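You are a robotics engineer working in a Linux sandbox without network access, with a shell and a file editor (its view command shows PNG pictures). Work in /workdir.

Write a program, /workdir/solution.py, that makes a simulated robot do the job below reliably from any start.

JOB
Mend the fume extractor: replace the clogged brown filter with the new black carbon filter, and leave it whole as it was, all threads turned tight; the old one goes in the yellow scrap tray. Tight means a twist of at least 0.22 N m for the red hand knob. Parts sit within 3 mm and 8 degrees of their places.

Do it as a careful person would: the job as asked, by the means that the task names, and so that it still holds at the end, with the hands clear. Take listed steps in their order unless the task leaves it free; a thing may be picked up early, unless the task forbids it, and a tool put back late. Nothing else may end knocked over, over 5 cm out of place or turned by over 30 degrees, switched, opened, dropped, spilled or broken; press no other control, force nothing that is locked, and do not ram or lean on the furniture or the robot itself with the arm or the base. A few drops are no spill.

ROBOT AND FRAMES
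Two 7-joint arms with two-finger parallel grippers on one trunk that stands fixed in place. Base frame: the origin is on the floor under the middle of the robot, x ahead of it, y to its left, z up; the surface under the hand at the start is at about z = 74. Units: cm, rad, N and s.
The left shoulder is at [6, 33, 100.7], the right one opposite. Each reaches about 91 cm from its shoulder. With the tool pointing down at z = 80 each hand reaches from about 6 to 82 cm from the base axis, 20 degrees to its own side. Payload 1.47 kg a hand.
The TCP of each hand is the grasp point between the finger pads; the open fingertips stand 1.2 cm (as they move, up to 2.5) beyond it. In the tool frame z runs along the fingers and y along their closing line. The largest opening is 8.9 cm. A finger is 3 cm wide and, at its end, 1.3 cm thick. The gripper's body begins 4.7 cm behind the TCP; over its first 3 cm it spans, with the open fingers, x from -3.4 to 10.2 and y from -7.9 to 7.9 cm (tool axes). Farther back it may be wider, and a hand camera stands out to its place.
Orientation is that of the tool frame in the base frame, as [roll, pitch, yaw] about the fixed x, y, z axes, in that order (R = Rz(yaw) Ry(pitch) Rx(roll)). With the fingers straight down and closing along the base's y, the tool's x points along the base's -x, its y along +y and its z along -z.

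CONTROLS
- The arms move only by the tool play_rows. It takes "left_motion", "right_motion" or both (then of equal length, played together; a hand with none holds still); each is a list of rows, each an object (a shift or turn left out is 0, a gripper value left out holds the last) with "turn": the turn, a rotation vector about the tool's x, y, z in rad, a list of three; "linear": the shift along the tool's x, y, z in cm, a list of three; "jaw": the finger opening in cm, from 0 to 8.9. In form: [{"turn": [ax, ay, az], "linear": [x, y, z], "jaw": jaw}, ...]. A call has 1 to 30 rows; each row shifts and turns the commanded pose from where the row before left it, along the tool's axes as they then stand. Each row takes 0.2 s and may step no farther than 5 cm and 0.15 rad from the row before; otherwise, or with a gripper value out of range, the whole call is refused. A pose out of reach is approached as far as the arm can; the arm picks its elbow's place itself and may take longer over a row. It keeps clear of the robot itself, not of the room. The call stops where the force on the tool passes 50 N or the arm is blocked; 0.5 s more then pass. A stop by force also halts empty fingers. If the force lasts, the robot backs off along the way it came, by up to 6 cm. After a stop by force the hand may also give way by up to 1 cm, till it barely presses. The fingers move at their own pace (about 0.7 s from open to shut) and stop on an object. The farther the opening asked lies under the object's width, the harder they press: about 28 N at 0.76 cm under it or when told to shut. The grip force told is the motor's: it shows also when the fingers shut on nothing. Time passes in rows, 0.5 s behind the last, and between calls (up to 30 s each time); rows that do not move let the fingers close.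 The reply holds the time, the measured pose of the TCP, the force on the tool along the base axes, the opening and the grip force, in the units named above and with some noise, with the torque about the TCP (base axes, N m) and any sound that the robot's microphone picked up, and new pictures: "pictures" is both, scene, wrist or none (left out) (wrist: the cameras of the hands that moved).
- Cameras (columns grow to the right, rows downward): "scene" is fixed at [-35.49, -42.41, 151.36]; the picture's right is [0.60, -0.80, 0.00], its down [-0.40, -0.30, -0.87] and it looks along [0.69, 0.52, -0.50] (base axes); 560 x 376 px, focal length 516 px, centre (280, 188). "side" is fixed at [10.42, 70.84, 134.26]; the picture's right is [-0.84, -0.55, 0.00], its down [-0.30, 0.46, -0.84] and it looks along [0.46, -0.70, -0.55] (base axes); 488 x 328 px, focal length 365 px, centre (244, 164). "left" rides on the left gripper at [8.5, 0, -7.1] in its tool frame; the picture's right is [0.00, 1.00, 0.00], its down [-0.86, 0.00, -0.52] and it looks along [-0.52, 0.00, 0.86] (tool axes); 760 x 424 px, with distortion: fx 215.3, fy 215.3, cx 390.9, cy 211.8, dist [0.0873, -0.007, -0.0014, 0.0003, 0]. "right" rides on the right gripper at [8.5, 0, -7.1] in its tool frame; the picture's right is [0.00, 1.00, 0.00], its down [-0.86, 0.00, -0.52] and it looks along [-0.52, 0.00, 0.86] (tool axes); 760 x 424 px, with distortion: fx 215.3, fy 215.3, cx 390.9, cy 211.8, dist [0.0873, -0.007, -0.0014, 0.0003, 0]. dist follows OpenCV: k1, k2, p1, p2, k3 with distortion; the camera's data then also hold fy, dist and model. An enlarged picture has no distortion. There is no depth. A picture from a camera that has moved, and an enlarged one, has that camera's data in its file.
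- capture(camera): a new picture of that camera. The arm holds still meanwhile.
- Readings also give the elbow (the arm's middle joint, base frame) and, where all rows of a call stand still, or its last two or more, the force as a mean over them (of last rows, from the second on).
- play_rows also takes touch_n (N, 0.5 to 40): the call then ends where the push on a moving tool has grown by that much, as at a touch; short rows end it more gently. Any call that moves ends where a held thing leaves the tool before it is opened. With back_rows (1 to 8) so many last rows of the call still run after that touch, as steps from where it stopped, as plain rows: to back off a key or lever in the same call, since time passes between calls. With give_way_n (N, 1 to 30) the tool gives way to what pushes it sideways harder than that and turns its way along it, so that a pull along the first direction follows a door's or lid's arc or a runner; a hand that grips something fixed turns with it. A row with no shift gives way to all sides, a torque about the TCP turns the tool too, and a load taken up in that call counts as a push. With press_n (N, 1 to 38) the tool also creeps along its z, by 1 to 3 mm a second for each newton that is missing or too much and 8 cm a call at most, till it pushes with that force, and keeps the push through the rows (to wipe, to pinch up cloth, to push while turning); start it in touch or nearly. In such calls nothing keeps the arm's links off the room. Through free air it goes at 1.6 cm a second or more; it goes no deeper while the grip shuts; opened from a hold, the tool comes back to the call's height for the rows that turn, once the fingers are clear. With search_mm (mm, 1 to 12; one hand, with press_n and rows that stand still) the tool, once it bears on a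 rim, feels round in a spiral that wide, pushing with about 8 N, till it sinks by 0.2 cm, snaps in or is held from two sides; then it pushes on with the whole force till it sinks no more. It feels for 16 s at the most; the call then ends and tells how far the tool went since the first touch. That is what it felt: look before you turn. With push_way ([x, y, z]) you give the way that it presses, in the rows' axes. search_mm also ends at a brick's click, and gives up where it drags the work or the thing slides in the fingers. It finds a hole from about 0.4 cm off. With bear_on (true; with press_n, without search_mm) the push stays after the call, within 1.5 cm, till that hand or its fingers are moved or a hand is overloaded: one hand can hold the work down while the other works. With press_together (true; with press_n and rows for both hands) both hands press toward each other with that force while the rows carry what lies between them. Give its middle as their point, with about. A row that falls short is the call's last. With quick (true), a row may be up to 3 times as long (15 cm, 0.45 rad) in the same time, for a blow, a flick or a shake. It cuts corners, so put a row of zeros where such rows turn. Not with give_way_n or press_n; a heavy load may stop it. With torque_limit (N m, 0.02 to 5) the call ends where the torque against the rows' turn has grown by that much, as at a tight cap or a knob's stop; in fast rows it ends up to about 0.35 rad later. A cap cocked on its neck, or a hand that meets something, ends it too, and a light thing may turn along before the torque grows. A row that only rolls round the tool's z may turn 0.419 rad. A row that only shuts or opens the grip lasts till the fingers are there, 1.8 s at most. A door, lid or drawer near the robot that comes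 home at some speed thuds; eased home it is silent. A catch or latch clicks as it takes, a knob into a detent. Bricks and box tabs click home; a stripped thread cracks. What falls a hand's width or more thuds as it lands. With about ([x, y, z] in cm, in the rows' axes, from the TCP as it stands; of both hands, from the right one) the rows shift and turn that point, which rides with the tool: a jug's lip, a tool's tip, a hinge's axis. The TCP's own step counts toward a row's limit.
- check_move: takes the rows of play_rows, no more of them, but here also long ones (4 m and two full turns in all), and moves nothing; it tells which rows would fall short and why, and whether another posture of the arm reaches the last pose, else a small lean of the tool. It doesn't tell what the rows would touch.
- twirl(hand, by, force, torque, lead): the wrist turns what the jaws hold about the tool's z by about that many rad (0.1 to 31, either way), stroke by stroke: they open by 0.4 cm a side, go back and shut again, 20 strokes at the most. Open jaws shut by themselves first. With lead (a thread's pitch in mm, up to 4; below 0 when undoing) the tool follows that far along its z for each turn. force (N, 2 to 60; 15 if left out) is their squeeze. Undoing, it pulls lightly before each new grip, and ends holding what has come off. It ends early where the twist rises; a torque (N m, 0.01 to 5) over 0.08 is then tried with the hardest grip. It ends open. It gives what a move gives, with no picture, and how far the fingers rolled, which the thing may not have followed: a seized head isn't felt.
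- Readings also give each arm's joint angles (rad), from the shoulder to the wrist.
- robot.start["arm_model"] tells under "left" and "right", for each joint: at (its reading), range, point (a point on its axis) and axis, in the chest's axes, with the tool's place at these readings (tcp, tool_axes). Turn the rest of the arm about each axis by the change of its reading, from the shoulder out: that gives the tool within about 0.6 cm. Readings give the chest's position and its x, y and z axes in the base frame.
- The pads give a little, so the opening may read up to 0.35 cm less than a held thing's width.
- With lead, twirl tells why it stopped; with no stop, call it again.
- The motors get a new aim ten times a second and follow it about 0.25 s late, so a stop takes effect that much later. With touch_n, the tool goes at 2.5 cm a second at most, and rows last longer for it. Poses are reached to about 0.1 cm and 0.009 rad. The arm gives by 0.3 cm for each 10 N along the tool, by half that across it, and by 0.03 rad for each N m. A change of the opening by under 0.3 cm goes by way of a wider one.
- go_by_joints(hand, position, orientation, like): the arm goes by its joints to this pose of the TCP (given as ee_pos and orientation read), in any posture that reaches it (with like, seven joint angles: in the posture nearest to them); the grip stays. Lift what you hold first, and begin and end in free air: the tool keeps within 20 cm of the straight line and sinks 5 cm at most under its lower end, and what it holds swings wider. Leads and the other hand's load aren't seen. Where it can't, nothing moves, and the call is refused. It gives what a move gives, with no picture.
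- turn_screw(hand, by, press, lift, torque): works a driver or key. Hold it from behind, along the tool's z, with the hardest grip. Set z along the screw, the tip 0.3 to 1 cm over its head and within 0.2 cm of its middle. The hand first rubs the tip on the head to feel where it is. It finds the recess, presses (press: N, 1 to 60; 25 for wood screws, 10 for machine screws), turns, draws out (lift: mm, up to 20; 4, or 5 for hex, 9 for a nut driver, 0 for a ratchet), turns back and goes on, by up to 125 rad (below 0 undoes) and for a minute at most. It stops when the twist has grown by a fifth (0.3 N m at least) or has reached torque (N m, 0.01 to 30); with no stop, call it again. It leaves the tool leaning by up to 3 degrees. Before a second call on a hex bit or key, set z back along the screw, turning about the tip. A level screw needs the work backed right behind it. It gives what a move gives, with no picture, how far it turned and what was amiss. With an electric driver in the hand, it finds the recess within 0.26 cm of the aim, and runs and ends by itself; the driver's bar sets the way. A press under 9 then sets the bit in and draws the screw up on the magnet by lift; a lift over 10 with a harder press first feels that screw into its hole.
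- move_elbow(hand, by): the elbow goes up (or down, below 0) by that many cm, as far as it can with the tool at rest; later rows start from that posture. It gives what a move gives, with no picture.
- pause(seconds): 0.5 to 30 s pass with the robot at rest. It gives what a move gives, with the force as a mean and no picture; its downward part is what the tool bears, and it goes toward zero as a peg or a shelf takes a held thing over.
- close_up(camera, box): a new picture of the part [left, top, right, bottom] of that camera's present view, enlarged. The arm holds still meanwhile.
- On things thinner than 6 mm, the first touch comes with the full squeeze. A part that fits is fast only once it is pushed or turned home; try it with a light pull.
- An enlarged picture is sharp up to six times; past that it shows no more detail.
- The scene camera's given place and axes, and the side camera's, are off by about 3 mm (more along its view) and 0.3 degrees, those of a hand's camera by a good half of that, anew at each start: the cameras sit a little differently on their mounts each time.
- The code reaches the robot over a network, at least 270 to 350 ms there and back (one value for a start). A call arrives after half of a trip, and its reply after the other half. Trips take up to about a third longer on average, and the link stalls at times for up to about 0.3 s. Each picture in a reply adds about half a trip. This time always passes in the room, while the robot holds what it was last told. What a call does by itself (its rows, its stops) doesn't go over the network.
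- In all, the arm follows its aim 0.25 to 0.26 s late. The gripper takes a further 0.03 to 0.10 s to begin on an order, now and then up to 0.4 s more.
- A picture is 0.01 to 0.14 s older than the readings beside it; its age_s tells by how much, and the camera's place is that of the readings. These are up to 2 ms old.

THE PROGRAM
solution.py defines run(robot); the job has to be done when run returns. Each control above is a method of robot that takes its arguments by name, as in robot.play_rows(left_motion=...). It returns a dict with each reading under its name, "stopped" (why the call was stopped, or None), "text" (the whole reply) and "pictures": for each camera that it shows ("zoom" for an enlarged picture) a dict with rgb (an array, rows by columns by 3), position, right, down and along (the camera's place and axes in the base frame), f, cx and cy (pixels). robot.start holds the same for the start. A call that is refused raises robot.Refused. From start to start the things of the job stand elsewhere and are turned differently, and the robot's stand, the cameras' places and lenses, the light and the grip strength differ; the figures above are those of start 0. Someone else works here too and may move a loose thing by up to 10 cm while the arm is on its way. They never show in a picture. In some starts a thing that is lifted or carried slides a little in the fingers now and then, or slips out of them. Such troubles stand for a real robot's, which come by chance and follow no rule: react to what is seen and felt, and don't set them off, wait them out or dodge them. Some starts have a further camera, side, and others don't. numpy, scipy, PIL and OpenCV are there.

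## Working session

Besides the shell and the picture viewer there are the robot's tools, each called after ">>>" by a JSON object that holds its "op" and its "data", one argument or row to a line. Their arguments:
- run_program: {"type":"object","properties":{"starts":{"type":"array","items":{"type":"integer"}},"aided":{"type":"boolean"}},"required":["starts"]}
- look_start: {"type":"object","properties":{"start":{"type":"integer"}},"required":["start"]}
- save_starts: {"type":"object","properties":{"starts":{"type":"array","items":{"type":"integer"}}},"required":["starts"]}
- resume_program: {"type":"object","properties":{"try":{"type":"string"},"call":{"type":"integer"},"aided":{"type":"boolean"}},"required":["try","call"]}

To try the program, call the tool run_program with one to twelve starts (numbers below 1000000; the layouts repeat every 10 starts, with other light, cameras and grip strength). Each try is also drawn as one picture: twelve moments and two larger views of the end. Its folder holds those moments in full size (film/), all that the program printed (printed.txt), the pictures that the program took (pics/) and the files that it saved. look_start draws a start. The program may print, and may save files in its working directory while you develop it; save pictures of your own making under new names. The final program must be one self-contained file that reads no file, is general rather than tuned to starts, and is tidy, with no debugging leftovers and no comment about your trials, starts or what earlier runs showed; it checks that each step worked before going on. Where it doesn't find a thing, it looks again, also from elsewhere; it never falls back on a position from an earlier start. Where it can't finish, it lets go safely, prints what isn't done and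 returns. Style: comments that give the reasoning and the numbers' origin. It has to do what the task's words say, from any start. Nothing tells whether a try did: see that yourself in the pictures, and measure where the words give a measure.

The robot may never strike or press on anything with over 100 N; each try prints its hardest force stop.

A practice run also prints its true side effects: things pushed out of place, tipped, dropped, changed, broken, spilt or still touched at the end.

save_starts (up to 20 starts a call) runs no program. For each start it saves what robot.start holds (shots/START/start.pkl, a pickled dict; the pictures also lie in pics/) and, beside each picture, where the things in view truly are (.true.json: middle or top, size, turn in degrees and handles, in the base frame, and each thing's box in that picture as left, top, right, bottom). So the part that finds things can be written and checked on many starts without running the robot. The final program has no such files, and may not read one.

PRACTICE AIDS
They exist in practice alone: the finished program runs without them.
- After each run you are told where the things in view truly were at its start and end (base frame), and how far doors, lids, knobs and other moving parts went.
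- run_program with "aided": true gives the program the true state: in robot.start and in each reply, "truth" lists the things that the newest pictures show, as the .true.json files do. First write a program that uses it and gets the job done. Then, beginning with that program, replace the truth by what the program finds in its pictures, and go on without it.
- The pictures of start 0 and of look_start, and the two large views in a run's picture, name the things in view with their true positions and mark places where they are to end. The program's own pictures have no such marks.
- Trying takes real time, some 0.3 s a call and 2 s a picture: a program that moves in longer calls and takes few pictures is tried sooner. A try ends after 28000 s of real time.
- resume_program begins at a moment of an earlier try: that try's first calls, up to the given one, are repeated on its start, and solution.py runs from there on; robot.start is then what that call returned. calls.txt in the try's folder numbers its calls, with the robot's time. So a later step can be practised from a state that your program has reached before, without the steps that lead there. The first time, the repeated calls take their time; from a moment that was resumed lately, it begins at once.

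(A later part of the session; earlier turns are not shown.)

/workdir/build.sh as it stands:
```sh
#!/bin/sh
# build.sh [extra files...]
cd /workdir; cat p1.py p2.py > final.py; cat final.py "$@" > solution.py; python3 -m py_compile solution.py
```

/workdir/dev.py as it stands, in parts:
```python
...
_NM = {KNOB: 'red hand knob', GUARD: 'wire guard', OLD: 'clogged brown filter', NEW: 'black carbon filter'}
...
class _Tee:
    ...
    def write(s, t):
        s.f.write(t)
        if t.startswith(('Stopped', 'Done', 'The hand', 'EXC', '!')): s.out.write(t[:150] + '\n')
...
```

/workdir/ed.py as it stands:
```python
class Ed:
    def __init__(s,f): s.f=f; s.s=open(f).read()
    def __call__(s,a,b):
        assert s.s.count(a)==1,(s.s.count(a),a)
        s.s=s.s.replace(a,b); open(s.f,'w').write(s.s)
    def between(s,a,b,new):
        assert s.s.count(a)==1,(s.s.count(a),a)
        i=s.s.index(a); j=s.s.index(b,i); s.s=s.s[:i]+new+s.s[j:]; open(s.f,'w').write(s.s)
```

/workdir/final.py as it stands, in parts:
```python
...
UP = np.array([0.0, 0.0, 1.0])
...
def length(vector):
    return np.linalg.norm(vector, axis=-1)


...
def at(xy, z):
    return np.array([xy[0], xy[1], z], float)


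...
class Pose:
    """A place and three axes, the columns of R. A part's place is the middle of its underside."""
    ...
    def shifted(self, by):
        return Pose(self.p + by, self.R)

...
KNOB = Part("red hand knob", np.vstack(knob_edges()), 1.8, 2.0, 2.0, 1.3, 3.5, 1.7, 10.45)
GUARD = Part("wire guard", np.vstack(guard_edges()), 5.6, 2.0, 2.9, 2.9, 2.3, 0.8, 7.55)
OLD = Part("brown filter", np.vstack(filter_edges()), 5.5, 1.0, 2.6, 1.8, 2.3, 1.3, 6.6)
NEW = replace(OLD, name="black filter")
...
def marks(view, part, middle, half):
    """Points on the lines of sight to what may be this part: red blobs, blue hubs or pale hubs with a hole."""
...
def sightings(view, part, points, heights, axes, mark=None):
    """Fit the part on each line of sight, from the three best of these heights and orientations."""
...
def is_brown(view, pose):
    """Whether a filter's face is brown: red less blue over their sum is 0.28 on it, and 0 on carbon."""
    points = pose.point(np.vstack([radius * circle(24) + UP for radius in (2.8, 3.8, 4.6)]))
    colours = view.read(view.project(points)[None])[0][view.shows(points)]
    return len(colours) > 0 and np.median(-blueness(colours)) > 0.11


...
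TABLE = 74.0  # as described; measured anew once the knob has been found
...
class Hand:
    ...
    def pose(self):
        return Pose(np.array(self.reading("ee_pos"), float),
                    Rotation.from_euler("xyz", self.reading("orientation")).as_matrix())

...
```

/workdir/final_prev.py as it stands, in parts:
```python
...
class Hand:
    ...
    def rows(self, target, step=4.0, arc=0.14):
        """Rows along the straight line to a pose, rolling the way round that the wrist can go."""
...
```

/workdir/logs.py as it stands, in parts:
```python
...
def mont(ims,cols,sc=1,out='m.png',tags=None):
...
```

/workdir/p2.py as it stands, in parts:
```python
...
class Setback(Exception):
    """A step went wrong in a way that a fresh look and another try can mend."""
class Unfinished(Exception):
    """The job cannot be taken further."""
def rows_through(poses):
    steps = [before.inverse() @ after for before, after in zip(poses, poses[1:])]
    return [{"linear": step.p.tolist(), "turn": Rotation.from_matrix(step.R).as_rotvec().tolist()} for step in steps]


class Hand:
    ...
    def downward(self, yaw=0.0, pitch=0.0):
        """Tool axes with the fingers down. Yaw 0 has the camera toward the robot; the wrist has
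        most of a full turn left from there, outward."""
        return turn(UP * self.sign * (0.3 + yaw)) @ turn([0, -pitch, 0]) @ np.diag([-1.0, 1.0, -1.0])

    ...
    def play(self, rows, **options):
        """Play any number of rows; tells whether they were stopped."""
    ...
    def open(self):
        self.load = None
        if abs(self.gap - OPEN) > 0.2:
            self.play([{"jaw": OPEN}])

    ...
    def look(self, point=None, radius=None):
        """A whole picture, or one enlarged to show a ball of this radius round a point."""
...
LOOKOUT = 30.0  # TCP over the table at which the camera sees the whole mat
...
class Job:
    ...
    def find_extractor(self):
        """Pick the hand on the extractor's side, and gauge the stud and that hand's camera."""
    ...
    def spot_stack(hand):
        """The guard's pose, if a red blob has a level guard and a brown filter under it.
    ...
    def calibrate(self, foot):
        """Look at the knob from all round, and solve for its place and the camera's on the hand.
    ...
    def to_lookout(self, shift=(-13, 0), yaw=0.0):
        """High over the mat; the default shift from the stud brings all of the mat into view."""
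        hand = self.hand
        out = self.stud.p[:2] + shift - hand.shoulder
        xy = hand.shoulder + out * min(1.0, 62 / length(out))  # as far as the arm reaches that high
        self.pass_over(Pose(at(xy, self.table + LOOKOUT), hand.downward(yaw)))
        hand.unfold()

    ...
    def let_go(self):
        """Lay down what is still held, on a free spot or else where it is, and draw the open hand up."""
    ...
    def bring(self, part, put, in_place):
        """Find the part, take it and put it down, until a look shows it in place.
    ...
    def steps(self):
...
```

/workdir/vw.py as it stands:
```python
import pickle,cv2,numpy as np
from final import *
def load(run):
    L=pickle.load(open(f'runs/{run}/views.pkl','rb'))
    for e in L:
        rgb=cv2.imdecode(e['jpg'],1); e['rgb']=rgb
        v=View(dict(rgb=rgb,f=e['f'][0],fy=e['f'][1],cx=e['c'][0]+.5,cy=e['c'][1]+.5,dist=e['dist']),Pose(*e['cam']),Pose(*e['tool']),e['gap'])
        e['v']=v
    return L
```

>>> {"op": "run_program", "data": {
  "starts": [42,43,44,45,46,47,48,49,50,51,52,53],
  "aided": true
}}

```text
start 42: the program ran to its end; ended at 651 s after 196 calls; force stops 0; side effects: none; picture: runs/015_start42/film.png
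truly, at the start (base frame, cm): black carbon filter middle [43.8, -11.2, 75.3], turned 147.0 degrees; wire guard middle [60.5, 6.0, 83.0], turned -90.0 degrees; red hand knob middle [60.5, 6.0, 85.5], turned -90.0 degrees; clogged brown filter middle [60.5, 6.0, 81.9], turned -90.0 degrees; fume scrap top [46.5, 22.5, 74.4], turned -90.0 degrees; brown probe block middle [39.7, -25.5, 75.2], turned -84.0 degrees; yellow scrap tray middle [46.5, 22.5, 75.5], turned -90.0 degrees; brown probe block middle [39.7, -30.3, 75.2], turned -90.0 degrees; brown probe block middle [39.7, -35.1, 75.2], turned -83.0 degrees
truly, at the end (base frame, cm): black carbon filter middle [60.6, 6.0, 81.9], turned 147.0 degrees; wire guard middle [60.5, 5.9, 83.0], turned -90.0 degrees; red hand knob middle [60.5, 6.0, 85.4], turned 86.0 degrees; clogged brown filter middle [46.5, 22.6, 75.7], turned -92.0 degrees; fume scrap top [46.5, 22.5, 74.4], turned -90.0 degrees; yellow scrap tray middle [46.5, 22.5, 75.5], turned -90.0 degrees; brown probe block middle [39.7, -44.7, 75.2], turned -89.0 degrees; brown probe block middle [39.7, -49.5, 75.2], turned -92.0 degrees; brown probe block middle [39.7, -39.9, 75.2], turned -96.0 degrees; brown probe block middle [39.7, -35.1, 75.2], turned -83.0 degrees; brown probe block middle [39.7, -30.3, 75.2], turned -90.0 degrees; clear press plate middle [48.5, -35.0, 75.6], turned -90.0 degrees; sample strip middle [48.5, -56.5, 75.5], turned -90.0 degrees; brown probe block middle [39.7, -25.5, 75.2], turned -84.0 degrees; leaflet middle [85.6, 4.2, 87.3], turned -81.0 degrees
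Done: the black filter is in, the knob is tight and the brown filter lies in the tray.

start 43: the program ran to its end; ended at 653 s after 204 calls; force stops 0; side effects: none; picture: runs/015_start43/film.png
truly, at the start (base frame, cm): black carbon filter middle [46.8, -7.8, 75.3], turned -49.0 degrees; wire guard middle [55.5, 6.0, 83.0], turned -90.0 degrees; red hand knob middle [55.5, 6.0, 85.5], turned -90.0 degrees; clogged brown filter middle [55.5, 6.0, 81.9], turned -90.0 degrees; fume scrap top [41.5, 22.5, 74.4], turned -90.0 degrees; brown probe block middle [34.7, -25.5, 75.2], turned -84.0 degrees; yellow scrap tray middle [41.5, 22.5, 75.5], turned -90.0 degrees; brown probe block middle [34.7, -30.3, 75.2], turned -90.0 degrees; white end stop middle [53.0, -28.0, 75.6], turned -90.0 degrees; clear press plate middle [43.5, -35.0, 75.6], turned -90.0 degrees; brown probe block middle [34.7, -35.1, 75.2], turned -83.0 degrees; white end stop middle [61.2, -29.0, 75.6], turned 90.0 degrees
truly, at the end (base frame, cm): black carbon filter middle [55.6, 6.0, 81.9], turned -52.0 degrees; wire guard middle [55.5, 6.0, 83.0], turned -90.0 degrees; red hand knob middle [55.5, 6.0, 85.4], turned 49.0 degrees; clogged brown filter middle [41.6, 22.5, 75.7], turned -92.0 degrees; fume scrap top [41.5, 22.5, 74.4], turned -90.0 degrees; yellow scrap tray middle [41.5, 22.5, 75.5], turned -90.0 degrees; brown probe block middle [34.7, -44.7, 75.2], turned -89.0 degrees; brown probe block middle [34.7, -49.5, 75.2], turned -92.0 degrees; brown probe block middle [34.7, -39.9, 75.2], turned -96.0 degrees; brown probe block middle [34.7, -35.1, 75.2], turned -83.0 degrees; leaflet middle [76.1, 8.0, 87.3], turned -84.0 degrees; brown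 probe block middle [34.7, -30.3, 75.2], turned -90.0 degrees; clear press plate middle [43.5, -35.0, 75.6], turned -90.0 degrees; sample strip middle [43.5, -56.5, 75.5], turned -90.0 degrees; brown probe block middle [34.7, -25.5, 75.2], turned -84.0 degrees
Done: the black filter is in, the knob is tight and the brown filter lies in the tray.

start 44: the program ran to its end; ended at 753 s after 254 calls; force stops 0; side effects: none; picture: runs/015_start44/film.png
truly, at the start (base frame, cm): black carbon filter middle [55.6, -19.8, 75.3], turned 151.0 degrees; wire guard middle [65.5, -4.0, 83.0], turned -90.0 degrees; red hand knob middle [65.5, -4.0, 85.5], turned -90.0 degrees; clogged brown filter middle [65.5, -4.0, 81.9], turned -90.0 degrees; fume scrap top [51.5, 12.5, 74.4], turned -90.0 degrees; brown probe block middle [44.7, -35.5, 75.2], turned -84.0 degrees; yellow scrap tray middle [51.5, 12.5, 75.5], turned -90.0 degrees; brown probe block middle [44.7, -40.3, 75.2], turned -90.0 degrees; brown probe block middle [44.7, -45.1, 75.2], turned -83.0 degrees; clear press plate middle [53.5, -45.0, 75.6], turned -90.0 degrees; white end stop middle [63.0, -38.0, 75.6], turned -90.0 degrees; brown probe block middle [44.7, -49.9, 75.2], turned -96.0 degrees
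truly, at the end (base frame, cm): black carbon filter middle [65.6, -4.1, 81.9], turned 149.0 degrees; wire guard middle [47.8, -3.5, 75.5], turned -82.0 degrees; red hand knob middle [46.6, -14.9, 75.0], turned -90.0 degrees; clogged brown filter middle [51.5, 12.7, 75.7], turned -88.0 degrees; fume scrap top [51.5, 12.5, 74.4], turned -90.0 degrees; yellow scrap tray middle [51.5, 12.5, 75.5], turned -90.0 degrees; leaflet middle [86.6, -7.8, 87.3], turned -101.0 degrees; brown probe block middle [44.7, -35.5, 75.2], turned -84.0 degrees; white end stop middle [63.0, -38.0, 75.6], turned -90.0 degrees; brown probe block middle [44.7, -45.1, 75.2], turned -83.0 degrees; brown probe block middle [44.7, -40.3, 75.2], turned -90.0 degrees; brown probe block middle [44.7, -49.9, 75.2], turned -96.0 degrees; brown probe block middle [44.7, -54.7, 75.2], turned -89.0 degrees; brown probe block middle [44.7, -59.5, 75.2], turned -92.0 degrees; white end stop middle [71.2, -39.0, 75.6], turned 90.0 degrees; clear press plate middle [53.5, -45.0, 75.6], turned -90.0 degrees
Stopped: the wire guard is not to be found within reach of either hand. Not done: fitting the guard, screwing on the knob, clearing the hand.

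start 45: the program ran to its end; ended at 663 s after 201 calls; force stops 0; side effects: none; picture: runs/015_start45/film.png
truly, at the start (base frame, cm): black carbon filter middle [52.7, 1.2, 75.3], turned 111.0 degrees; wire guard middle [65.5, 11.0, 83.0], turned -90.0 degrees; red hand knob middle [65.5, 11.0, 85.5], turned -90.0 degrees; clogged brown filter middle [65.5, 11.0, 81.9], turned -90.0 degrees; fume scrap top [51.5, 27.5, 74.4], turned -90.0 degrees; yellow scrap tray middle [51.5, 27.5, 75.5], turned -90.0 degrees; brown probe block middle [44.7, -20.5, 75.2], turned -84.0 degrees
truly, at the end (base frame, cm): black carbon filter middle [65.5, 11.0, 81.9], turned 112.0 degrees; wire guard middle [65.5, 10.9, 83.0], turned -90.0 degrees; red hand knob middle [65.5, 11.0, 85.4], turned 60.0 degrees; clogged brown filter middle [51.4, 27.7, 75.7], turned -93.0 degrees; fume scrap top [51.5, 27.5, 74.4], turned -90.0 degrees; yellow scrap tray middle [51.5, 27.5, 75.5], turned -90.0 degrees; leaflet middle [85.2, 5.3, 87.3], turned -96.0 degrees; brown probe block middle [44.7, -44.5, 75.2], turned -92.0 degrees; brown probe block middle [44.7, -39.7, 75.2], turned -88.0 degrees; brown probe block middle [44.7, -34.9, 75.2], turned -96.0 degrees; brown probe block middle [44.7, -30.1, 75.2], turned -83.0 degrees; brown probe block middle [44.7, -20.5, 75.2], turned -84.0 degrees; sample strip middle [53.5, -51.5, 75.5], turned -90.0 degrees; brown probe block middle [44.7, -25.3, 75.2], turned -90.0 degrees
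Done: the black filter is in, the knob is tight and the brown filter lies in the tray.

start 46: the program ran to its end; ended at 679 s after 211 calls; force stops 0; side effects: none; picture: runs/015_start46/film.png
truly, at the start (base frame, cm): black carbon filter middle [42.8, -2.3, 75.3], turned 72.0 degrees; wire guard middle [55.5, 6.0, 83.0], turned -90.0 degrees; red hand knob middle [55.5, 6.0, 85.5], turned -90.0 degrees; clogged brown filter middle [55.5, 6.0, 81.9], turned -90.0 degrees; fume scrap top [41.5, 22.5, 74.4], turned -90.0 degrees; yellow scrap tray middle [41.5, 22.5, 75.5], turned -90.0 degrees; brown probe block middle [34.7, -25.5, 75.2], turned -84.0 degrees; brown probe block middle [34.7, -30.3, 75.2], turned -90.0 degrees; white end stop middle [53.0, -28.0, 75.6], turned -90.0 degrees; clear press plate middle [43.5, -35.0, 75.6], turned -90.0 degrees; brown probe block middle [34.7, -35.1, 75.2], turned -83.0 degrees
truly, at the end (base frame, cm): black carbon filter middle [55.6, 5.9, 81.9], turned 75.0 degrees; wire guard middle [55.4, 6.0, 83.0], turned -90.0 degrees; red hand knob middle [55.5, 6.0, 85.4], turned 58.0 degrees; clogged brown filter middle [41.6, 22.7, 75.7], turned -93.0 degrees; fume scrap top [41.5, 22.5, 74.4], turned -90.0 degrees; yellow scrap tray middle [41.5, 22.5, 75.5], turned -90.0 degrees; brown probe block middle [34.7, -44.7, 75.2], turned -89.0 degrees; brown probe block middle [34.7, -49.5, 75.2], turned -92.0 degrees; brown probe block middle [34.7, -39.9, 75.2], turned -96.0 degrees; brown probe block middle [34.7, -35.1, 75.2], turned -83.0 degrees; brown probe block middle [34.7, -30.3, 75.2], turned -90.0 degrees; clear press plate middle [43.5, -35.0, 75.6], turned -90.0 degrees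; sample strip middle [43.5, -56.5, 75.5], turned -90.0 degrees; leaflet middle [78.2, 5.1, 87.3], turned -89.0 degrees; brown probe block middle [34.7, -25.5, 75.2], turned -84.0 degrees
Done: the black filter is in, the knob is tight and the brown filter lies in the tray.

start 47: the program ran to its end; ended at 762 s after 272 calls; force stops 0; side effects: none; picture: runs/015_start47/film.png
truly, at the start (base frame, cm): black carbon filter middle [45.7, -9.6, 75.3], turned 133.0 degrees; wire guard middle [60.5, -4.0, 83.0], turned -90.0 degrees; red hand knob middle [60.5, -4.0, 85.5], turned -90.0 degrees; clogged brown filter middle [60.5, -4.0, 81.9], turned -90.0 degrees; fume scrap top [46.5, 12.5, 74.4], turned -90.0 degrees; brown probe block middle [39.7, -35.5, 75.2], turned -84.0 degrees; yellow scrap tray middle [46.5, 12.5, 75.5], turned -90.0 degrees; brown probe block middle [39.7, -40.3, 75.2], turned -90.0 degrees; white end stop middle [58.0, -38.0, 75.6], turned -90.0 degrees; clear press plate middle [48.5, -45.0, 75.6], turned -90.0 degrees; brown probe block middle [39.7, -45.1, 75.2], turned -83.0 degrees
truly, at the end (base frame, cm): black carbon filter middle [60.6, -4.0, 81.9], turned 142.0 degrees; wire guard middle [60.6, -4.0, 83.0], turned -91.0 degrees; red hand knob middle [60.5, -4.0, 85.4], turned -132.0 degrees; clogged brown filter middle [46.8, 12.6, 75.7], turned -88.0 degrees; fume scrap top [46.5, 12.5, 74.4], turned -90.0 degrees; yellow scrap tray middle [46.5, 12.5, 75.5], turned -90.0 degrees; brown probe block middle [39.7, -35.5, 75.2], turned -84.0 degrees; leaflet middle [87.3, -5.1, 87.3], turned -78.0 degrees
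Done: the black filter is in, the knob is tight and the brown filter lies in the tray.

start 48: the program ran to its end; ended at 696 s after 211 calls; force stops 0; side effects: none; picture: runs/015_start48/film.png
truly, at the start (base frame, cm): black carbon filter middle [43.0, -20.6, 75.3], turned 82.0 degrees; wire guard middle [60.5, -9.0, 83.0], turned -90.0 degrees; red hand knob middle [60.5, -9.0, 85.5], turned -90.0 degrees; clogged brown filter middle [60.5, -9.0, 81.9], turned -90.0 degrees; fume scrap top [46.5, 7.5, 74.4], turned -90.0 degrees; yellow scrap tray middle [46.5, 7.5, 75.5], turned -90.0 degrees
truly, at the end (base frame, cm): black carbon filter middle [60.6, -9.0, 81.9], turned 81.0 degrees; wire guard middle [60.6, -9.0, 83.0], turned -90.0 degrees; red hand knob middle [60.5, -9.0, 85.4], turned -134.0 degrees; clogged brown filter middle [46.6, 7.5, 75.7], turned -87.0 degrees; fume scrap top [46.5, 7.5, 74.4], turned -90.0 degrees; yellow scrap tray middle [46.5, 7.5, 75.5], turned -90.0 degrees; leaflet middle [79.8, -17.8, 87.3], turned -89.0 degrees; brown probe block middle [39.7, -40.5, 75.2], turned -84.0 degrees
Done: the black filter is in, the knob is tight and the brown filter lies in the tray.

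start 49: the program ran to its end; ended at 673 s after 210 calls; force stops 0; side effects: none; picture: runs/015_start49/film.png
truly, at the start (base frame, cm): black carbon filter middle [51.6, -22.7, 75.3], turned 94.0 degrees; wire guard middle [60.5, -4.0, 83.0], turned -90.0 degrees; red hand knob middle [60.5, -4.0, 85.5], turned -90.0 degrees; clogged brown filter middle [60.5, -4.0, 81.9], turned -90.0 degrees; fume scrap top [46.5, 12.5, 74.4], turned -90.0 degrees; yellow scrap tray middle [46.5, 12.5, 75.5], turned -90.0 degrees; brown probe block middle [39.7, -35.5, 75.2], turned -84.0 degrees; brown probe block middle [39.7, -40.3, 75.2], turned -90.0 degrees
truly, at the end (base frame, cm): black carbon filter middle [60.6, -4.0, 81.9], turned 93.0 degrees; wire guard middle [60.5, -4.0, 83.0], turned -90.0 degrees; red hand knob middle [60.5, -4.0, 85.4], turned -132.0 degrees; clogged brown filter middle [46.6, 12.6, 75.7], turned -78.0 degrees; fume scrap top [46.5, 12.5, 74.4], turned -90.0 degrees; yellow scrap tray middle [46.5, 12.5, 75.5], turned -90.0 degrees; leaflet middle [83.6, -10.2, 87.3], turned -108.0 degrees; brown probe block middle [39.7, -35.5, 75.2], turned -84.0 degrees
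Done: the black filter is in, the knob is tight and the brown filter lies in the tray.

start 50: the program ran to its end; ended at 17 s after 14 calls; force stops 0; side effects: none; picture: runs/015_start50/film.png
truly, at the start (base frame, cm): black carbon filter middle [47.7, -1.9, 75.3], turned 130.0 degrees; wire guard middle [60.5, 11.0, 83.0], turned -90.0 degrees; red hand knob middle [60.5, 11.0, 85.5], turned -90.0 degrees; clogged brown filter middle [60.5, 11.0, 81.9], turned -90.0 degrees; fume scrap top [46.5, 27.5, 74.4], turned -90.0 degrees; brown probe block middle [39.7, -20.5, 75.2], turned -84.0 degrees; brown probe block middle [39.7, -25.3, 75.2], turned -90.0 degrees; yellow scrap tray middle [46.5, 27.5, 75.5], turned -90.0 degrees; brown probe block middle [39.7, -30.1, 75.2], turned -83.0 degrees; clear press plate middle [48.5, -30.0, 75.6], turned -90.0 degrees; white end stop middle [58.0, -23.0, 75.6], turned -90.0 degrees; brown probe block middle [39.7, -34.9, 75.2], turned -96.0 degrees
truly, at the end (base frame, cm): black carbon filter middle [47.7, -1.9, 75.3], turned 130.0 degrees; wire guard middle [60.5, 11.0, 83.0], turned -90.0 degrees; red hand knob middle [60.5, 11.0, 85.5], turned -90.0 degrees; clogged brown filter middle [60.5, 11.0, 81.9], turned -90.0 degrees; fume scrap top [46.5, 27.5, 74.4], turned -90.0 degrees; yellow scrap tray middle [46.5, 27.5, 75.5], turned -90.0 degrees; brown probe block middle [39.7, -44.5, 75.2], turned -92.0 degrees; brown probe block middle [39.7, -39.7, 75.2], turned -89.0 degrees; brown probe block middle [39.7, -34.9, 75.2], turned -96.0 degrees; brown probe block middle [39.7, -30.1, 75.2], turned -83.0 degrees; leaflet middle [82.0, 10.9, 87.3], turned -102.0 degrees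; sample strip middle [48.5, -51.5, 75.5], turned -90.0 degrees; brown probe block middle [39.7, -25.3, 75.2], turned -90.0 degrees; clear press plate middle [48.5, -30.0, 75.6], turned -90.0 degrees; brown probe block middle [39.7, -20.5, 75.2], turned -84.0 degrees
Stopped: what looked like the extractor is none. Not done: finding the extractor, finding the black filter, taking off the knob, taking off the guard,

start 51: the program ran to its end; ended at 593 s after 147 calls; force stops 0; side effects: none; picture: runs/015_start51/film.png
truly, at the start (base frame, cm): black carbon filter middle [42.2, -21.1, 75.3], turned 21.0 degrees; wire guard middle [55.5, -4.0, 83.0], turned -90.0 degrees; red hand knob middle [55.5, -4.0, 85.5], turned -90.0 degrees; clogged brown filter middle [55.5, -4.0, 81.9], turned -90.0 degrees; fume scrap top [41.5, 12.5, 74.4], turned -90.0 degrees; brown probe block middle [34.7, -35.5, 75.2], turned -84.0 degrees; white end stop middle [53.0, -38.0, 75.6], turned -90.0 degrees; brown probe block middle [34.7, -40.3, 75.2], turned -90.0 degrees; clear press plate middle [43.5, -45.0, 75.6], turned -90.0 degrees; yellow scrap tray middle [41.5, 12.5, 75.5], turned -90.0 degrees; brown probe block middle [34.7, -45.1, 75.2], turned -83.0 degrees; white end stop middle [61.2, -39.0, 75.6], turned 90.0 degrees; brown probe block middle [34.7, -49.9, 75.2], turned -96.0 degrees; leaflet middle [79.0, -10.9, 87.3], turned -96.0 degrees
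truly, at the end (base frame, cm): black carbon filter middle [42.2, -21.1, 75.3], turned 21.0 degrees; wire guard middle [32.7, -8.1, 75.5], turned -31.0 degrees; red hand knob middle [56.4, 9.6, 75.0], turned -135.0 degrees; clogged brown filter middle [55.5, -4.0, 81.9], turned -90.0 degrees; fume scrap top [41.5, 12.5, 74.4], turned -90.0 degrees; yellow scrap tray middle [41.5, 12.5, 75.5], turned -90.0 degrees; leaflet middle [79.0, -10.9, 87.3], turned -96.0 degrees; brown probe block middle [34.7, -45.1, 75.2], turned -83.0 degrees; brown probe block middle [34.7, -40.3, 75.2], turned -90.0 degrees; brown probe block middle [34.7, -49.9, 75.2], turned -96.0 degrees; brown probe block middle [34.7, -35.5, 75.2], turned -84.0 degrees; brown probe block middle [34.7, -54.7, 75.2], turned -89.0 degrees; clear press plate middle [43.5, -45.0, 75.6], turned -90.0 degrees; brown probe block middle [34.7, -59.5, 75.2], turned -92.0 degrees; white end stop middle [53.0, -38.0, 75.6], turned -90.0 degrees; sample strip middle [43.5, -66.5, 75.5], turned -90.0 degrees
Stopped: the wire guard is not to be found within reach of either hand. Not done: taking off the guard, putting the brown filter in the tray, fitting

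start 52: the program ran to its end; ended at 702 s after 216 calls; force stops 0; side effects: none; picture: runs/015_start52/film.png
truly, at the start (base frame, cm): black carbon filter middle [43.8, -11.2, 75.3], turned 147.0 degrees; wire guard middle [60.5, 6.0, 83.0], turned -90.0 degrees; red hand knob middle [60.5, 6.0, 85.5], turned -90.0 degrees; clogged brown filter middle [60.5, 6.0, 81.9], turned -90.0 degrees; fume scrap top [46.5, 22.5, 74.4], turned -90.0 degrees; brown probe block middle [39.7, -25.5, 75.2], turned -84.0 degrees; brown probe block middle [39.7, -30.3, 75.2], turned -90.0 degrees; white end stop middle [58.0, -28.0, 75.6], turned -90.0 degrees; clear press plate middle [48.5, -35.0, 75.6], turned -90.0 degrees; brown probe block middle [39.7, -35.1, 75.2], turned -83.0 degrees; yellow scrap tray middle [46.5, 22.5, 75.5], turned -90.0 degrees; white end stop middle [66.2, -29.0, 75.6], turned 90.0 degrees; brown probe block middle [39.7, -39.9, 75.2], turned -96.0 degrees; brown probe block middle [39.7, -44.7, 75.2], turned -89.0 degrees
truly, at the end (base frame, cm): black carbon filter middle [60.5, 5.9, 81.9], turned 148.0 degrees; wire guard middle [60.4, 6.0, 83.0], turned -90.0 degrees; red hand knob middle [60.5, 6.0, 85.4], turned 41.0 degrees; clogged brown filter middle [46.7, 22.4, 75.7], turned -93.0 degrees; fume scrap top [46.5, 22.5, 74.4], turned -90.0 degrees; yellow scrap tray middle [46.5, 22.5, 75.5], turned -90.0 degrees; brown probe block middle [39.7, -44.7, 75.2], turned -89.0 degrees; brown probe block middle [39.7, -49.5, 75.2], turned -92.0 degrees; brown probe block middle [39.7, -39.9, 75.2], turned -96.0 degrees; brown probe block middle [39.7, -35.1, 75.2], turned -83.0 degrees; brown probe block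 middle [39.7, -30.3, 75.2], turned -90.0 degrees; clear press plate middle [48.5, -35.0, 75.6], turned -90.0 degrees; sample strip middle [48.5, -56.5, 75.5], turned -90.0 degrees; brown probe block middle [39.7, -25.5, 75.2], turned -84.0 degrees; leaflet middle [85.6, 4.2, 87.3], turned -81.0 degrees
Done: the black filter is in, the knob is tight and the brown filter lies in the tray.

start 53: the program ran to its end; ended at 658 s after 211 calls; force stops 0; side effects: none; picture: runs/015_start53/film.png
truly, at the start (base frame, cm): black carbon filter middle [46.8, -7.8, 75.3], turned -49.0 degrees; wire guard middle [55.5, 6.0, 83.0], turned -90.0 degrees; red hand knob middle [55.5, 6.0, 85.5], turned -90.0 degrees; clogged brown filter middle [55.5, 6.0, 81.9], turned -90.0 degrees; fume scrap top [41.5, 22.5, 74.4], turned -90.0 degrees; yellow scrap tray middle [41.5, 22.5, 75.5], turned -90.0 degrees; brown probe block middle [34.7, -25.5, 75.2], turned -84.0 degrees; brown probe block middle [34.7, -30.3, 75.2], turned -90.0 degrees
truly, at the end (base frame, cm): black carbon filter middle [55.6, 5.9, 81.9], turned -47.0 degrees; wire guard middle [55.5, 5.9, 83.0], turned -89.0 degrees; red hand knob middle [55.5, 6.0, 85.4], turned 54.0 degrees; clogged brown filter middle [41.4, 22.5, 75.7], turned -93.0 degrees; fume scrap top [41.5, 22.5, 74.4], turned -90.0 degrees; yellow scrap tray middle [41.5, 22.5, 75.5], turned -90.0 degrees; brown probe block middle [34.7, -44.7, 75.2], turned -89.0 degrees; brown probe block middle [34.7, -49.5, 75.2], turned -92.0 degrees; brown probe block middle [34.7, -39.9, 75.2], turned -96.0 degrees; brown probe block middle [34.7, -35.1, 75.2], turned -83.0 degrees; leaflet middle [76.1,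 8.0, 87.3], turned -84.0 degrees; brown probe block middle [34.7, -30.3, 75.2], turned -90.0 degrees; clear press plate middle [43.5, -35.0, 75.6], turned -90.0 degrees; sample strip middle [43.5, -56.5, 75.5], turned -90.0 degrees; brown probe block middle [34.7, -25.5, 75.2], turned -84.0 degrees
Done: the black filter is in, the knob is tight and the brown filter lies in the tray.
```

```bash
cd /workdir && for s in 42 43 44 45 46 47 48 49 50 51 52 53; do echo == $s; grep -E "Trying|Stopped" runs/015_start$s/trace.txt | cut -c1-120; done; echo; cat runs/015_start50/trace.txt | cut -c1-200
```

```text
== 42
== 43
== 44
Trying again: the wire guard slipped out of the fingers.
Stopped: the wire guard is not to be found within reach of either hand. Not done: fitting the guard, screwing on the kno
== 45
== 46
== 47
Trying again: the wire guard slipped out of the fingers.
Trying again: the wire guard slipped out of the fingers.
Trying again: the black filter slipped out of the fingers.
== 48
== 49
Trying again: the brown filter slipped out of the fingers.
== 50
Stopped: what looked like the extractor is none. Not done: finding the extractor, finding the black filter, taking off t
== 51
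Trying again: the wire guard slipped out of the fingers.
Stopped: the wire guard is not to be found within reach of either hand. Not done: taking off the guard, putting the brow
== 52
Trying again: the brown filter slipped out of the fingers.
== 53

   9   12.5 play_ [46.76, 12.53, 104.2] F [-0.3, 0.0, 0.5] gap 4.78 j [1.1, -0.1, -0.6, 1.9, -0.1, 1.3, -2.3] 
Stopped: what looked like the extractor is none. Not done: finding the extractor, finding the black filter, taking off the knob, taking off the guard, putting the brown filter in the tray, fitting the
14   12.5 let_go
```

```bash
cd /workdir && grep -n "bring wire" runs/015_start44/trace.txt; awk '/bring wire/{c++} c>=2' runs/015_start44/trace.txt | cut -c1-220 | head -90
```

```text
26:69  284.1 bring wire guard
74:137  397.0 bring wire guard
112:193  579.9 bring wire guard
137  397.0 bring wire guard
137  397.0 let_go
140  401.4 survey tray [51.5  12.62 74.03] 0 [51.5, 12.5, 75.5]
142  403.6 see wire guard [48.12 -4.05 75.43] tilt 0.5 spin -27  TRUE [48.1, -4.1, 75.4] 0 -88.0
143  403.6 grasp [48.1 -4.  78.6] tool tilt 0 toward -180 cam 165 clear 3.0
145  409.9 see wire guard [48.08 -4.06 75.43] tilt 0.1 spin -28  TRUE [48.1, -4.1, 75.4] 0 -88.0
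145  409.9 pick wire guard
146  409.9 grasp [48.1 -4.1 78.6] tool tilt 0 toward -180 cam 165 clear 3.0
   155  423.7 play_ [48.06, -4.06, 78.61] F [-1.0, -0.5, -0.2] gap 2.25 j [0.0, 0.5, 0.6, 2.1, -0.4, 0.7, -2.0] 
157  425.1 check_grip held [0.01 0.01 4.6 ] [48.   -4.1  77.46] tilt 0.8 spin -28  TRUE [48.0, -4.1, 77.4] 0 -88.0
157  425.1 fit
   159  430.7 play_ [60.11, -4.19, 91.06] F [0.1, 0.2, -1.1] gap 0.0 j [0.0, 0.6, 0.6, 1.5, -0.4, 1.2, -2.2] stopped in row 18 (right hand): the held thing left the tool; the commanded pose is now the measured one
Trying again: the wire guard slipped out of the fingers.
159  430.7 let_go
   160  432.1 play_ [60.1, -4.14, 91.09] F [-0.1, -0.3, 0.1] gap 4.79 j [0.0, 0.6, 0.6, 1.5, -0.4, 1.2, -2.2] 
163  435.3 survey tray [51.5  12.64 74.03] 0 [51.5, 12.5, 75.5]
165  437.4 scan wire guard 
165  437.4 see wire guard None
167  444.2 scan wire guard 
168  444.2 scan wire guard 
169  444.2 scan wire guard 
171  465.4 scan wire guard 
172  465.4 scan wire guard 
173  465.4 scan wire guard 0.60 [46.69 -5.61 79.25] tilt 65.2 spin -19  TRUE [47.8, -3.5, 75.5] 180 -82.0
175  485.7 scan wire guard 
175  485.7 see wire guard None
177  493.6 scan wire guard 0.58 [47.8  -3.43 74.22] tilt 5.2 spin -23  TRUE [47.8, -3.5, 75.5] 180 -82.0
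179  501.4 scan wire guard 
179  501.4 see wire guard None
181  508.7 scan wire guard 
182  508.7 scan wire guard 
183  508.7 scan wire guard 
185  531.1 scan wire guard 
186  531.1 scan wire guard 
187  531.1 scan wire guard 
189  550.7 scan wire guard 
190  550.7 scan wire guard 
191  550.7 scan wire guard 
193  579.9 bring wire guard
193  579.9 let_go
   194  581.3 play_ [29.99, 44.99, 112.01] F [-0.3, 0.6, -0.4] gap 4.83 j [0.4, -0.8, -0.5, 2.2, -0.4, 1.7, -2.8] 
196  585.3 survey tray [51.37 12.84 74.03] 0 [51.5, 12.5, 75.5]
198  587.7 scan wire guard 
198  587.7 see wire guard None
200  593.9 scan wire guard 
201  593.9 scan wire guard 
202  593.9 scan wire guard 
204  616.8 scan wire guard 0.77 [47.44 -3.6  74.34] tilt 13.7 spin -18  TRUE [47.8, -3.5, 75.5] 180 -82.0 | 0.57 [48.07 -4.64 79.91] tilt 56.1 spin -33  TRUE [47.8, -3.5, 75.5] 180 -82.0
206  626.4 scan wire guard 
206  626.4 see wire guard None
208  633.1 scan wire guard 
208  633.1 see wire guard None
210  641.9 scan wire guard 
211  641.9 scan wire guard 
212  641.9 scan wire guard 0.59 [53.88 19.12 80.51] tilt 73.0 spin 10  TRUE [47.8, -3.5, 75.5] 180 -82.0
214  663.4 scan wire guard 
214  663.4 see wire guard None
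216  671.1 scan wire guard 0.55 [46.27 -3.86 77.  ] tilt 13.3 spin 34  TRUE [47.8, -3.5, 75.5] 180 -82.0
218  680.5 scan wire guard 
218  680.5 see wire guard None
220  688.5 scan wire guard 
221  688.5 scan wire guard 0.60 [47.11 -6.94 81.55] tilt 64.8 spin 22  TRUE [47.8, -3.5, 75.5] 180 -82.0 | 0.55 [47.39 -4.03 74.78] tilt 13.1 spin -15  TRUE [47.8, -3.5, 75.5] 180 -82.0
223  704.1 scan wire guard 
223  704.1 see wire guard None
225  709.1 scan wire guard 
225  709.1 see wire guard None
227  720.3 scan wire guard 
228  720.3 scan wire guard 0.59 [47.67 -3.86 74.24] tilt 14.8 spin -23  TRUE [47.8, -3.5, 75.5] 180 -82.0 | 0.57 [ 40.7  -25.64  77.02] tilt 49.6 spin 19  TRUE [47.8, -3.5, 75.5] 180 -82.0
230  734.5 scan wire guard 
230  734.5 see wire guard None
232  740.8 scan wire guard 0.69 [ 33.1  -33.37  76.14] tilt 24.9 spin 7  TRUE [47.8, -3.5, 75.5] 180 -82.0 | 0.60 [ 40.41 -26.17  81.85] tilt 22.0 spin 6  TRUE [47.8, -3.5, 75.5] 180 -82.0
232  740.8 see wire guard [ 33.1  -33.37  76.14] tilt 24.9 spin -53  TRUE [47.8, -3.5, 75.5] 180 -82.0
      check left hand would fall short: row 6 (row 6: the arm is stretched; short by 2.1 cm and 0.157 
      check left hand would fall short: row 5 (row 5: the arm is stretched; short by 2.2 cm and 0.14 r
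      check left hand would fall short: row 6 (row 6: the arm is stretched; short by 2.3 cm and 0.192 
      check left hand would fall short: row 5 (row 5: the arm is stretched; short by 2.2 cm and 0.122 
      check left hand would fall short: row 6 (row 6: the arm is stretched; short by 2.2 cm and 0.209 
      check left hand would fall short: row 4 (row 4: the arm is stretched; short by 2.3 cm and 0.14 r
      check left hand would fall short: row 5 (row 5: joint 7 at its end (1 is at the shoulder); short
      check left hand would fall short: row 4 (row 4: the arm is stretched; short by 2.2 cm and 0.122 
      check left hand would fall short: row 3 (row 3: the arm is stretched; short by 2.2 cm and 0.105 
      check left hand would fall short: row 3 (row 3: the arm is stretched; short by 2.1 cm and 0.087 
      check left hand would fall short: row 3 (row 3: the arm is stretched; short by 2.3 cm and 0.07 r
      check left hand would fall short: row 2 (row 2: the arm is stretched; short by 2.2 cm and 0.052 
      check left hand would fall short: row 2 (row 2: the arm is stretched; short by 2.2 cm and 0.052 
      check left hand would fall short: row 2 (row 2: the arm is stretched; short by 2.1 cm and 0.035 
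      check left hand would fall short: row 2 (row 2: the arm is stretched; short by 2.1 cm and 0.017 
      check left hand would fall short: row 2 (row 2: the arm is stretched; short by 2.1 cm and 0.017 
      check left hand would fall short: row 2 (row 2: the arm is stretched; short by 1.9 cm and 0.035 
      check left hand would fall short: row 2 (row 2: the arm is stretched; short by 1.9 cm and 0.035 
```

```bash
cd /workdir && awk '/bring wire/{c++} c>=1' runs/015_start51/trace.txt | cut -c1-220 | head -50
```

```text
62  274.1 bring wire guard
62  274.1 let_go
66  280.9 scan black filter 1.00 [ 42.29 -21.34  74.51] tilt 0.7 spin 0  TRUE [42.2, -21.1, 75.3] 0 21.0
66  280.9 survey tray [41.36 12.66 73.94] 0 [41.5, 12.5, 75.5]
68  284.4 see wire guard [55.54 -4.01 82.88] tilt 0.1 spin -30  TRUE [55.5, -4.0, 83.0] 0 -90.0
68  284.4 grasp [55.5 -4.  86. ] tool tilt 0 toward -180 cam 163 clear 1.3
70  287.4 see wire guard [55.53 -4.03 82.9 ] tilt 0.1 spin -30  TRUE [55.5, -4.0, 83.0] 0 -90.0
70  287.4 pick wire guard
70  287.4 grasp [55.5 -4.  86. ] tool tilt 0 toward -180 cam 163 clear 1.3
   74  294.4 play_ [55.53, -3.95, 86.17] F [1.1, -0.1, 1.6] gap 2.26 j [0.1, 0.5, 0.4, 1.7, -0.2, 1.0, -2.2] 
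76  296.4 check_grip held [-0.09 -0.    4.74] [55.56 -3.94 87.49] tilt 0.0 spin -29  TRUE [55.5, -3.9, 87.6] 0 -90.0
76  296.4 park
   78  300.1 play_ [46.91, -4.29, 89.41] F [0.3, 0.5, -1.2] gap 0.01 j [0.1, 0.2, 0.5, 2.0, -0.1, 0.9, -2.2] stopped in row 9 (right hand): the held thing left the tool; the commanded pose is now the measured one
Trying again: the wire guard slipped out of the fingers.
78  300.1 let_go
   79  301.6 play_ [47.0, -4.29, 89.57] F [1.2, 0.0, 0.0] gap 4.75 j [0.1, 0.2, 0.5, 2.0, -0.1, 0.9, -2.2] 
82  304.6 scan black filter 1.00 [ 42.29 -21.36  74.51] tilt 0.9 spin 1  TRUE [42.2, -21.1, 75.3] 0 21.0
82  304.6 survey tray [41.36 12.64 73.94] 0 [41.5, 12.5, 75.5]
84  308.1 scan wire guard 
84  308.1 see wire guard None
86  312.9 scan wire guard 0.77 [32.61 -8.12 74.56] tilt 8.8 spin 29  TRUE [32.7, -8.1, 75.5] 180 -31.0
88  321.0 scan wire guard 
88  321.0 see wire guard None
90  329.3 scan wire guard 
91  329.3 scan wire guard 
92  329.3 scan wire guard 0.59 [33.4  -8.02 76.82] tilt 58.4 spin -29  TRUE [32.7, -8.1, 75.5] 180 -31.0
94  350.4 scan wire guard 
94  350.4 see wire guard None
96  359.8 scan wire guard 
97  359.8 scan wire guard 
98  359.8 scan wire guard 
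100  381.6 scan wire guard 0.62 [32.6  -8.05 75.63] tilt 22.3 spin -31  TRUE [32.7, -8.1, 75.5] 180 -31.0
102  390.7 scan wire guard 
102  390.7 see wire guard None
104  398.8 scan wire guard 
105  398.8 scan wire guard 
106  398.8 scan wire guard 
108  420.1 scan wire guard 
109  420.1 scan wire guard 
110  420.1 scan wire guard 
112  447.1 bring wire guard
112  447.1 let_go
   113  448.5 play_ [30.01, 45.07, 112.0] F [-0.2, -0.3, 0.1] gap 4.81 j [0.6, -0.9, -0.6, 2.2, -0.5, 1.8, -2.7] 
115  452.3 scan black filter 1.00 [ 42.39 -21.16  74.94] tilt 1.1 spin 0  TRUE [42.2, -21.1, 75.3] 0 21.0
115  452.3 survey tray [41.73 12.74 73.94] 90 [41.5, 12.5, 75.5]
117  455.8 scan wire guard 
117  455.8 see wire guard None
119  460.9 scan wire guard 0.75 [32.85 -8.09 74.85] tilt 3.4 spin 29  TRUE [32.7, -8.1, 75.5] 180 -31.0
121  470.1 scan wire guard 0.68 [32.87 -8.09 74.51] tilt 2.8 spin 29  TRUE [32.7, -8.1, 75.5] 180 -31.0
121  470.1 see wire guard [32.87 -8.09 74.51] tilt 2.8 spin -31  TRUE [32.7, -8.1, 75.5] 180 -31.0
```

```bash
cd /workdir && cat > t10.py <<'E'
import vw, logs
from final import *
L=vw.load('015_start50')
for e in L: print(e['n'],e['by'],e['rgb'].shape,np.round(e['tool'][0],1))
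logs.mont([e['rgb'] for e in L[-5:]],3,0.7,tags=[e['n'] for e in L[-5:]])
knob_z = TABLE + KNOB.seat + KNOB.mark
for i,e in enumerate(L):
    if e['rgb'].shape[1]==760:
        pts=marks(e['v'],KNOB,np.array([60.,0,knob_z]),32); print(e['n'],np.round(pts,1))
        for k,point in enumerate(pts):
            view=L[i+1+k]['v'] if i+1+k<len(L) else None
            if view is None or L[i+1+k]['rgb'].shape[1]==760: break
            fits=sightings(view, GUARD, [point], knob_z + np.arange(-4, 4.1, 0.5), np.eye(3)[None],KNOB.seat + KNOB.mark - GUARD.seat)
            for f in fits: print('   ',np.round(f.pose.p,2),round(f.pose.tilt,2),round(f.quality,2),is_brown(view, f.pose.shifted(UP * (OLD.seat - GUARD.seat))))
E
python3 t10.py
```

```text
1 spot_stack (424, 760, 3) [ 38.4  -7.6 108.4]
2 spot_stack (422, 760, 3) [ 38.4  -7.6 108.4]
3 spot_stack (422, 760, 3) [ 38.4  -7.6 108.4]
4 spot_stack (424, 760, 3) [ 35.7  29.5 112.6]
5 spot_stack (422, 760, 3) [ 35.7  29.5 112.6]
6 spot_stack (422, 760, 3) [ 35.7  29.5 112.6]
10 spot_stack (424, 760, 3) [ 46.8  12.6 104.2]
11 spot_stack (422, 760, 3) [ 46.8  12.6 104.2]
12 spot_stack (422, 760, 3) [ 46.8  12.6 104.2]
13 spot_stack (422, 760, 3) [ 46.8  12.6 104.2]
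14 spot_stack (422, 760, 3) [ 46.8  12.6 104.2]
1 [[65.9 -2.1 85.8]
 [75.8 10.8 85.8]]
2 [[75.9 10.8 85.8]
 [66.  -2.  85.8]]
3 [[75.9 10.8 85.8]
 [65.9 -2.1 85.8]]
4 [[ 73.4  25.9  85.8]
 [ 60.   12.1  85.8]
 [ 80.1  19.9  85.8]
 [ 76.2  12.6  85.8]
 [ 52.6 -24.6  85.8]]
5 [[73.3 25.9 85.8]
 [80.1 19.9 85.8]
 [76.5 12.5 85.8]]
6 [[73.1 25.9 85.8]
 [60.  12.2 85.8]]
10 [[60.3 11.5 85.8]
 [73.1 23.1 85.8]
 [66.8  1.2 85.8]
 [79.9 19.7 85.8]]
11 [[60.3 11.5 85.8]
 [72.  22.6 85.8]
 [66.8  1.2 85.8]]
12 [[73.  23.1 85.8]
 [79.9 19.7 85.8]]
13 [[60.3 11.5 85.8]
 [66.8  1.2 85.8]]
14 [[73.  23.1 85.8]
 [79.9 19.7 85.8]]
```

View /workdir/m.png

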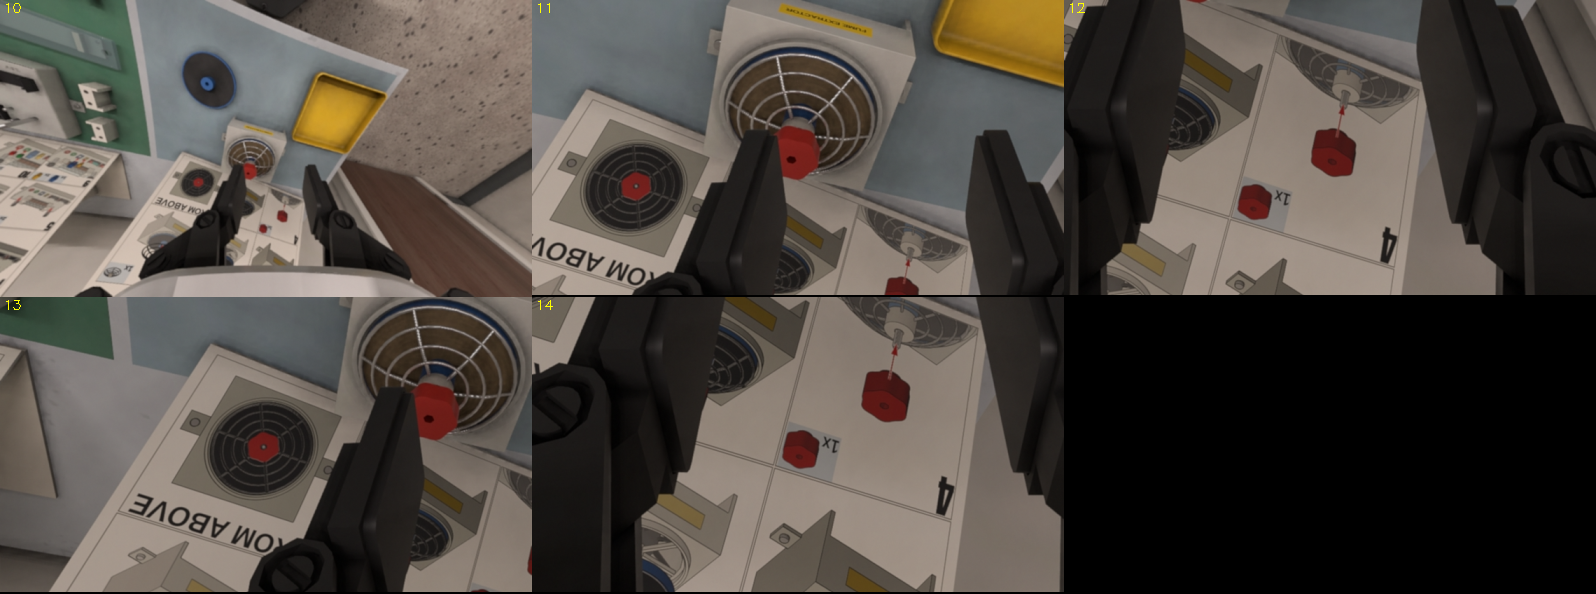

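```bash
cd /workdir && cat > e.py <<'E'
from ed import Ed
e=Ed('p2.py')
e.between('''    def find_extractor(self):''','''    @staticmethod
    def stand_aside''','''    def find_extractor(self):
        """Pick the hand on the extractor's side, and gauge the stud and that hand's camera."""
        left, right = Hand(self.robot, "left"), Hand(self.robot, "right")
        for glimpse in self.glimpses(left, right):
            self.worker, self.helper = (left, right) if glimpse.p[1] > 1 else (right, left)
            self.stand_aside(self.helper)
            self.hand = self.worker
            self.stud = Pose(at(glimpse.p, self.table))
            for shift in ((-13, 0), (-3, 0), (-8, 8)):  # a finger may hide the stack from one of these
                self.to_lookout(shift)
                guard = self.spot_stack(self.hand)
                if guard is not None:
                    self.hand.open()
                    self.calibrate(guard.shifted(UP * (KNOB.seat - GUARD.seat)).p)
                    return
        raise Unfinished("the extractor is nowhere to be seen")

    def glimpses(self, left, right):
        """Where the guard seems to be: first from where the hands stand, then from over the table."""
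        yield from filter(None, map(self.spot_stack, (right, left)))
        for xy in ((45, 0), (45, -20), (40, 15), (58, -10)):
            self.stand_aside(left)
            right.go(Pose(at(xy, TABLE + LOOKOUT + 4), right.downward()))
            yield from filter(None, [self.spot_stack(right)])

''')
E
python3 e.py && cat > ex5.py <<'E'


def _experiment(P):
    seed = int(abs(P.start['left_ee_pos'][0] * 1000 + P.start['right_ee_pos'][1] * 100)) + _SEED; rng = np.random.default_rng(seed)
    job = Job(P); st = dict(d=None); res = []
    follow = Hand.follow
    def follow2(hand, poses):
        part = hand.load
        if part is not None and st['d'] is not None:
            d = np.array([length(((p @ job.held).p - job.stud.p)[:2]) for p in poses]) - st['d']
            k = np.nonzero(d[:-1] * d[1:] < 0)[0]
            if len(k):
                i = int(k[0]); rows = rows_through(poses)[:i + 2] + [{}]; rows[max(i - 1, 0)]['jaw'] = part.width + 0.8
                line = f"{part.name[:5]} {'out' if d[-1] > d[0] else 'in'} d {st['d']:.1f} h {(poses[i] @ job.held).p[2] - job.table:.1f} dir {np.degrees(np.arctan2(*(poses[i].p - job.stud.p)[1::-1])):.0f}"
                st['d'] = None; hand.load = None
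                hand.play(rows); hand.play([{}] * 10); job.let_go(); job.to_lookout(); hand.look()
                t = P.T[_NM[part]]; st['c0'] = P.clock
                line += f" n{P.n} -> {np.round(np.array(t['centre']) - job.stud.p, 0)} tilt {t['tilt']}"
                print('DROP', line); res.append(line)
                if t['tilt'] > 100:
                    c = np.array(t['centre']); hand.look(c, 20)
                    for z, yaw in ((19, 0), (12, 0), (12, 1.5)):
                        hand.go(Pose(at(c, job.table + z), hand.downward(yaw))); hand.look(c, 7.5)
                    raise Unfinished('flipped')
                raise Setback('staged')
        follow(hand, poses)
    Hand.follow = follow2
    def go(part, put, ok):
        st['d'] = rng.uniform(3, 9); n = len(res)
        job.bring(part, put, ok)
        if len(res) > n: res[-1] += f" ok {P.clock - st['c0']:.0f}s"
    try:
        for name, step in job.steps()[:5]: step()
        for k in range(_NF):
            go(NEW, job.fit, job.is_seated); go(NEW, job.park, job.is_parked)
    finally:
        open('res.txt', 'w').write('\n'.join(res) + '\n')
_SEED, _NF = 0, 3
E
./build.sh dev.py ex5.py
```

```text
(no output)
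```

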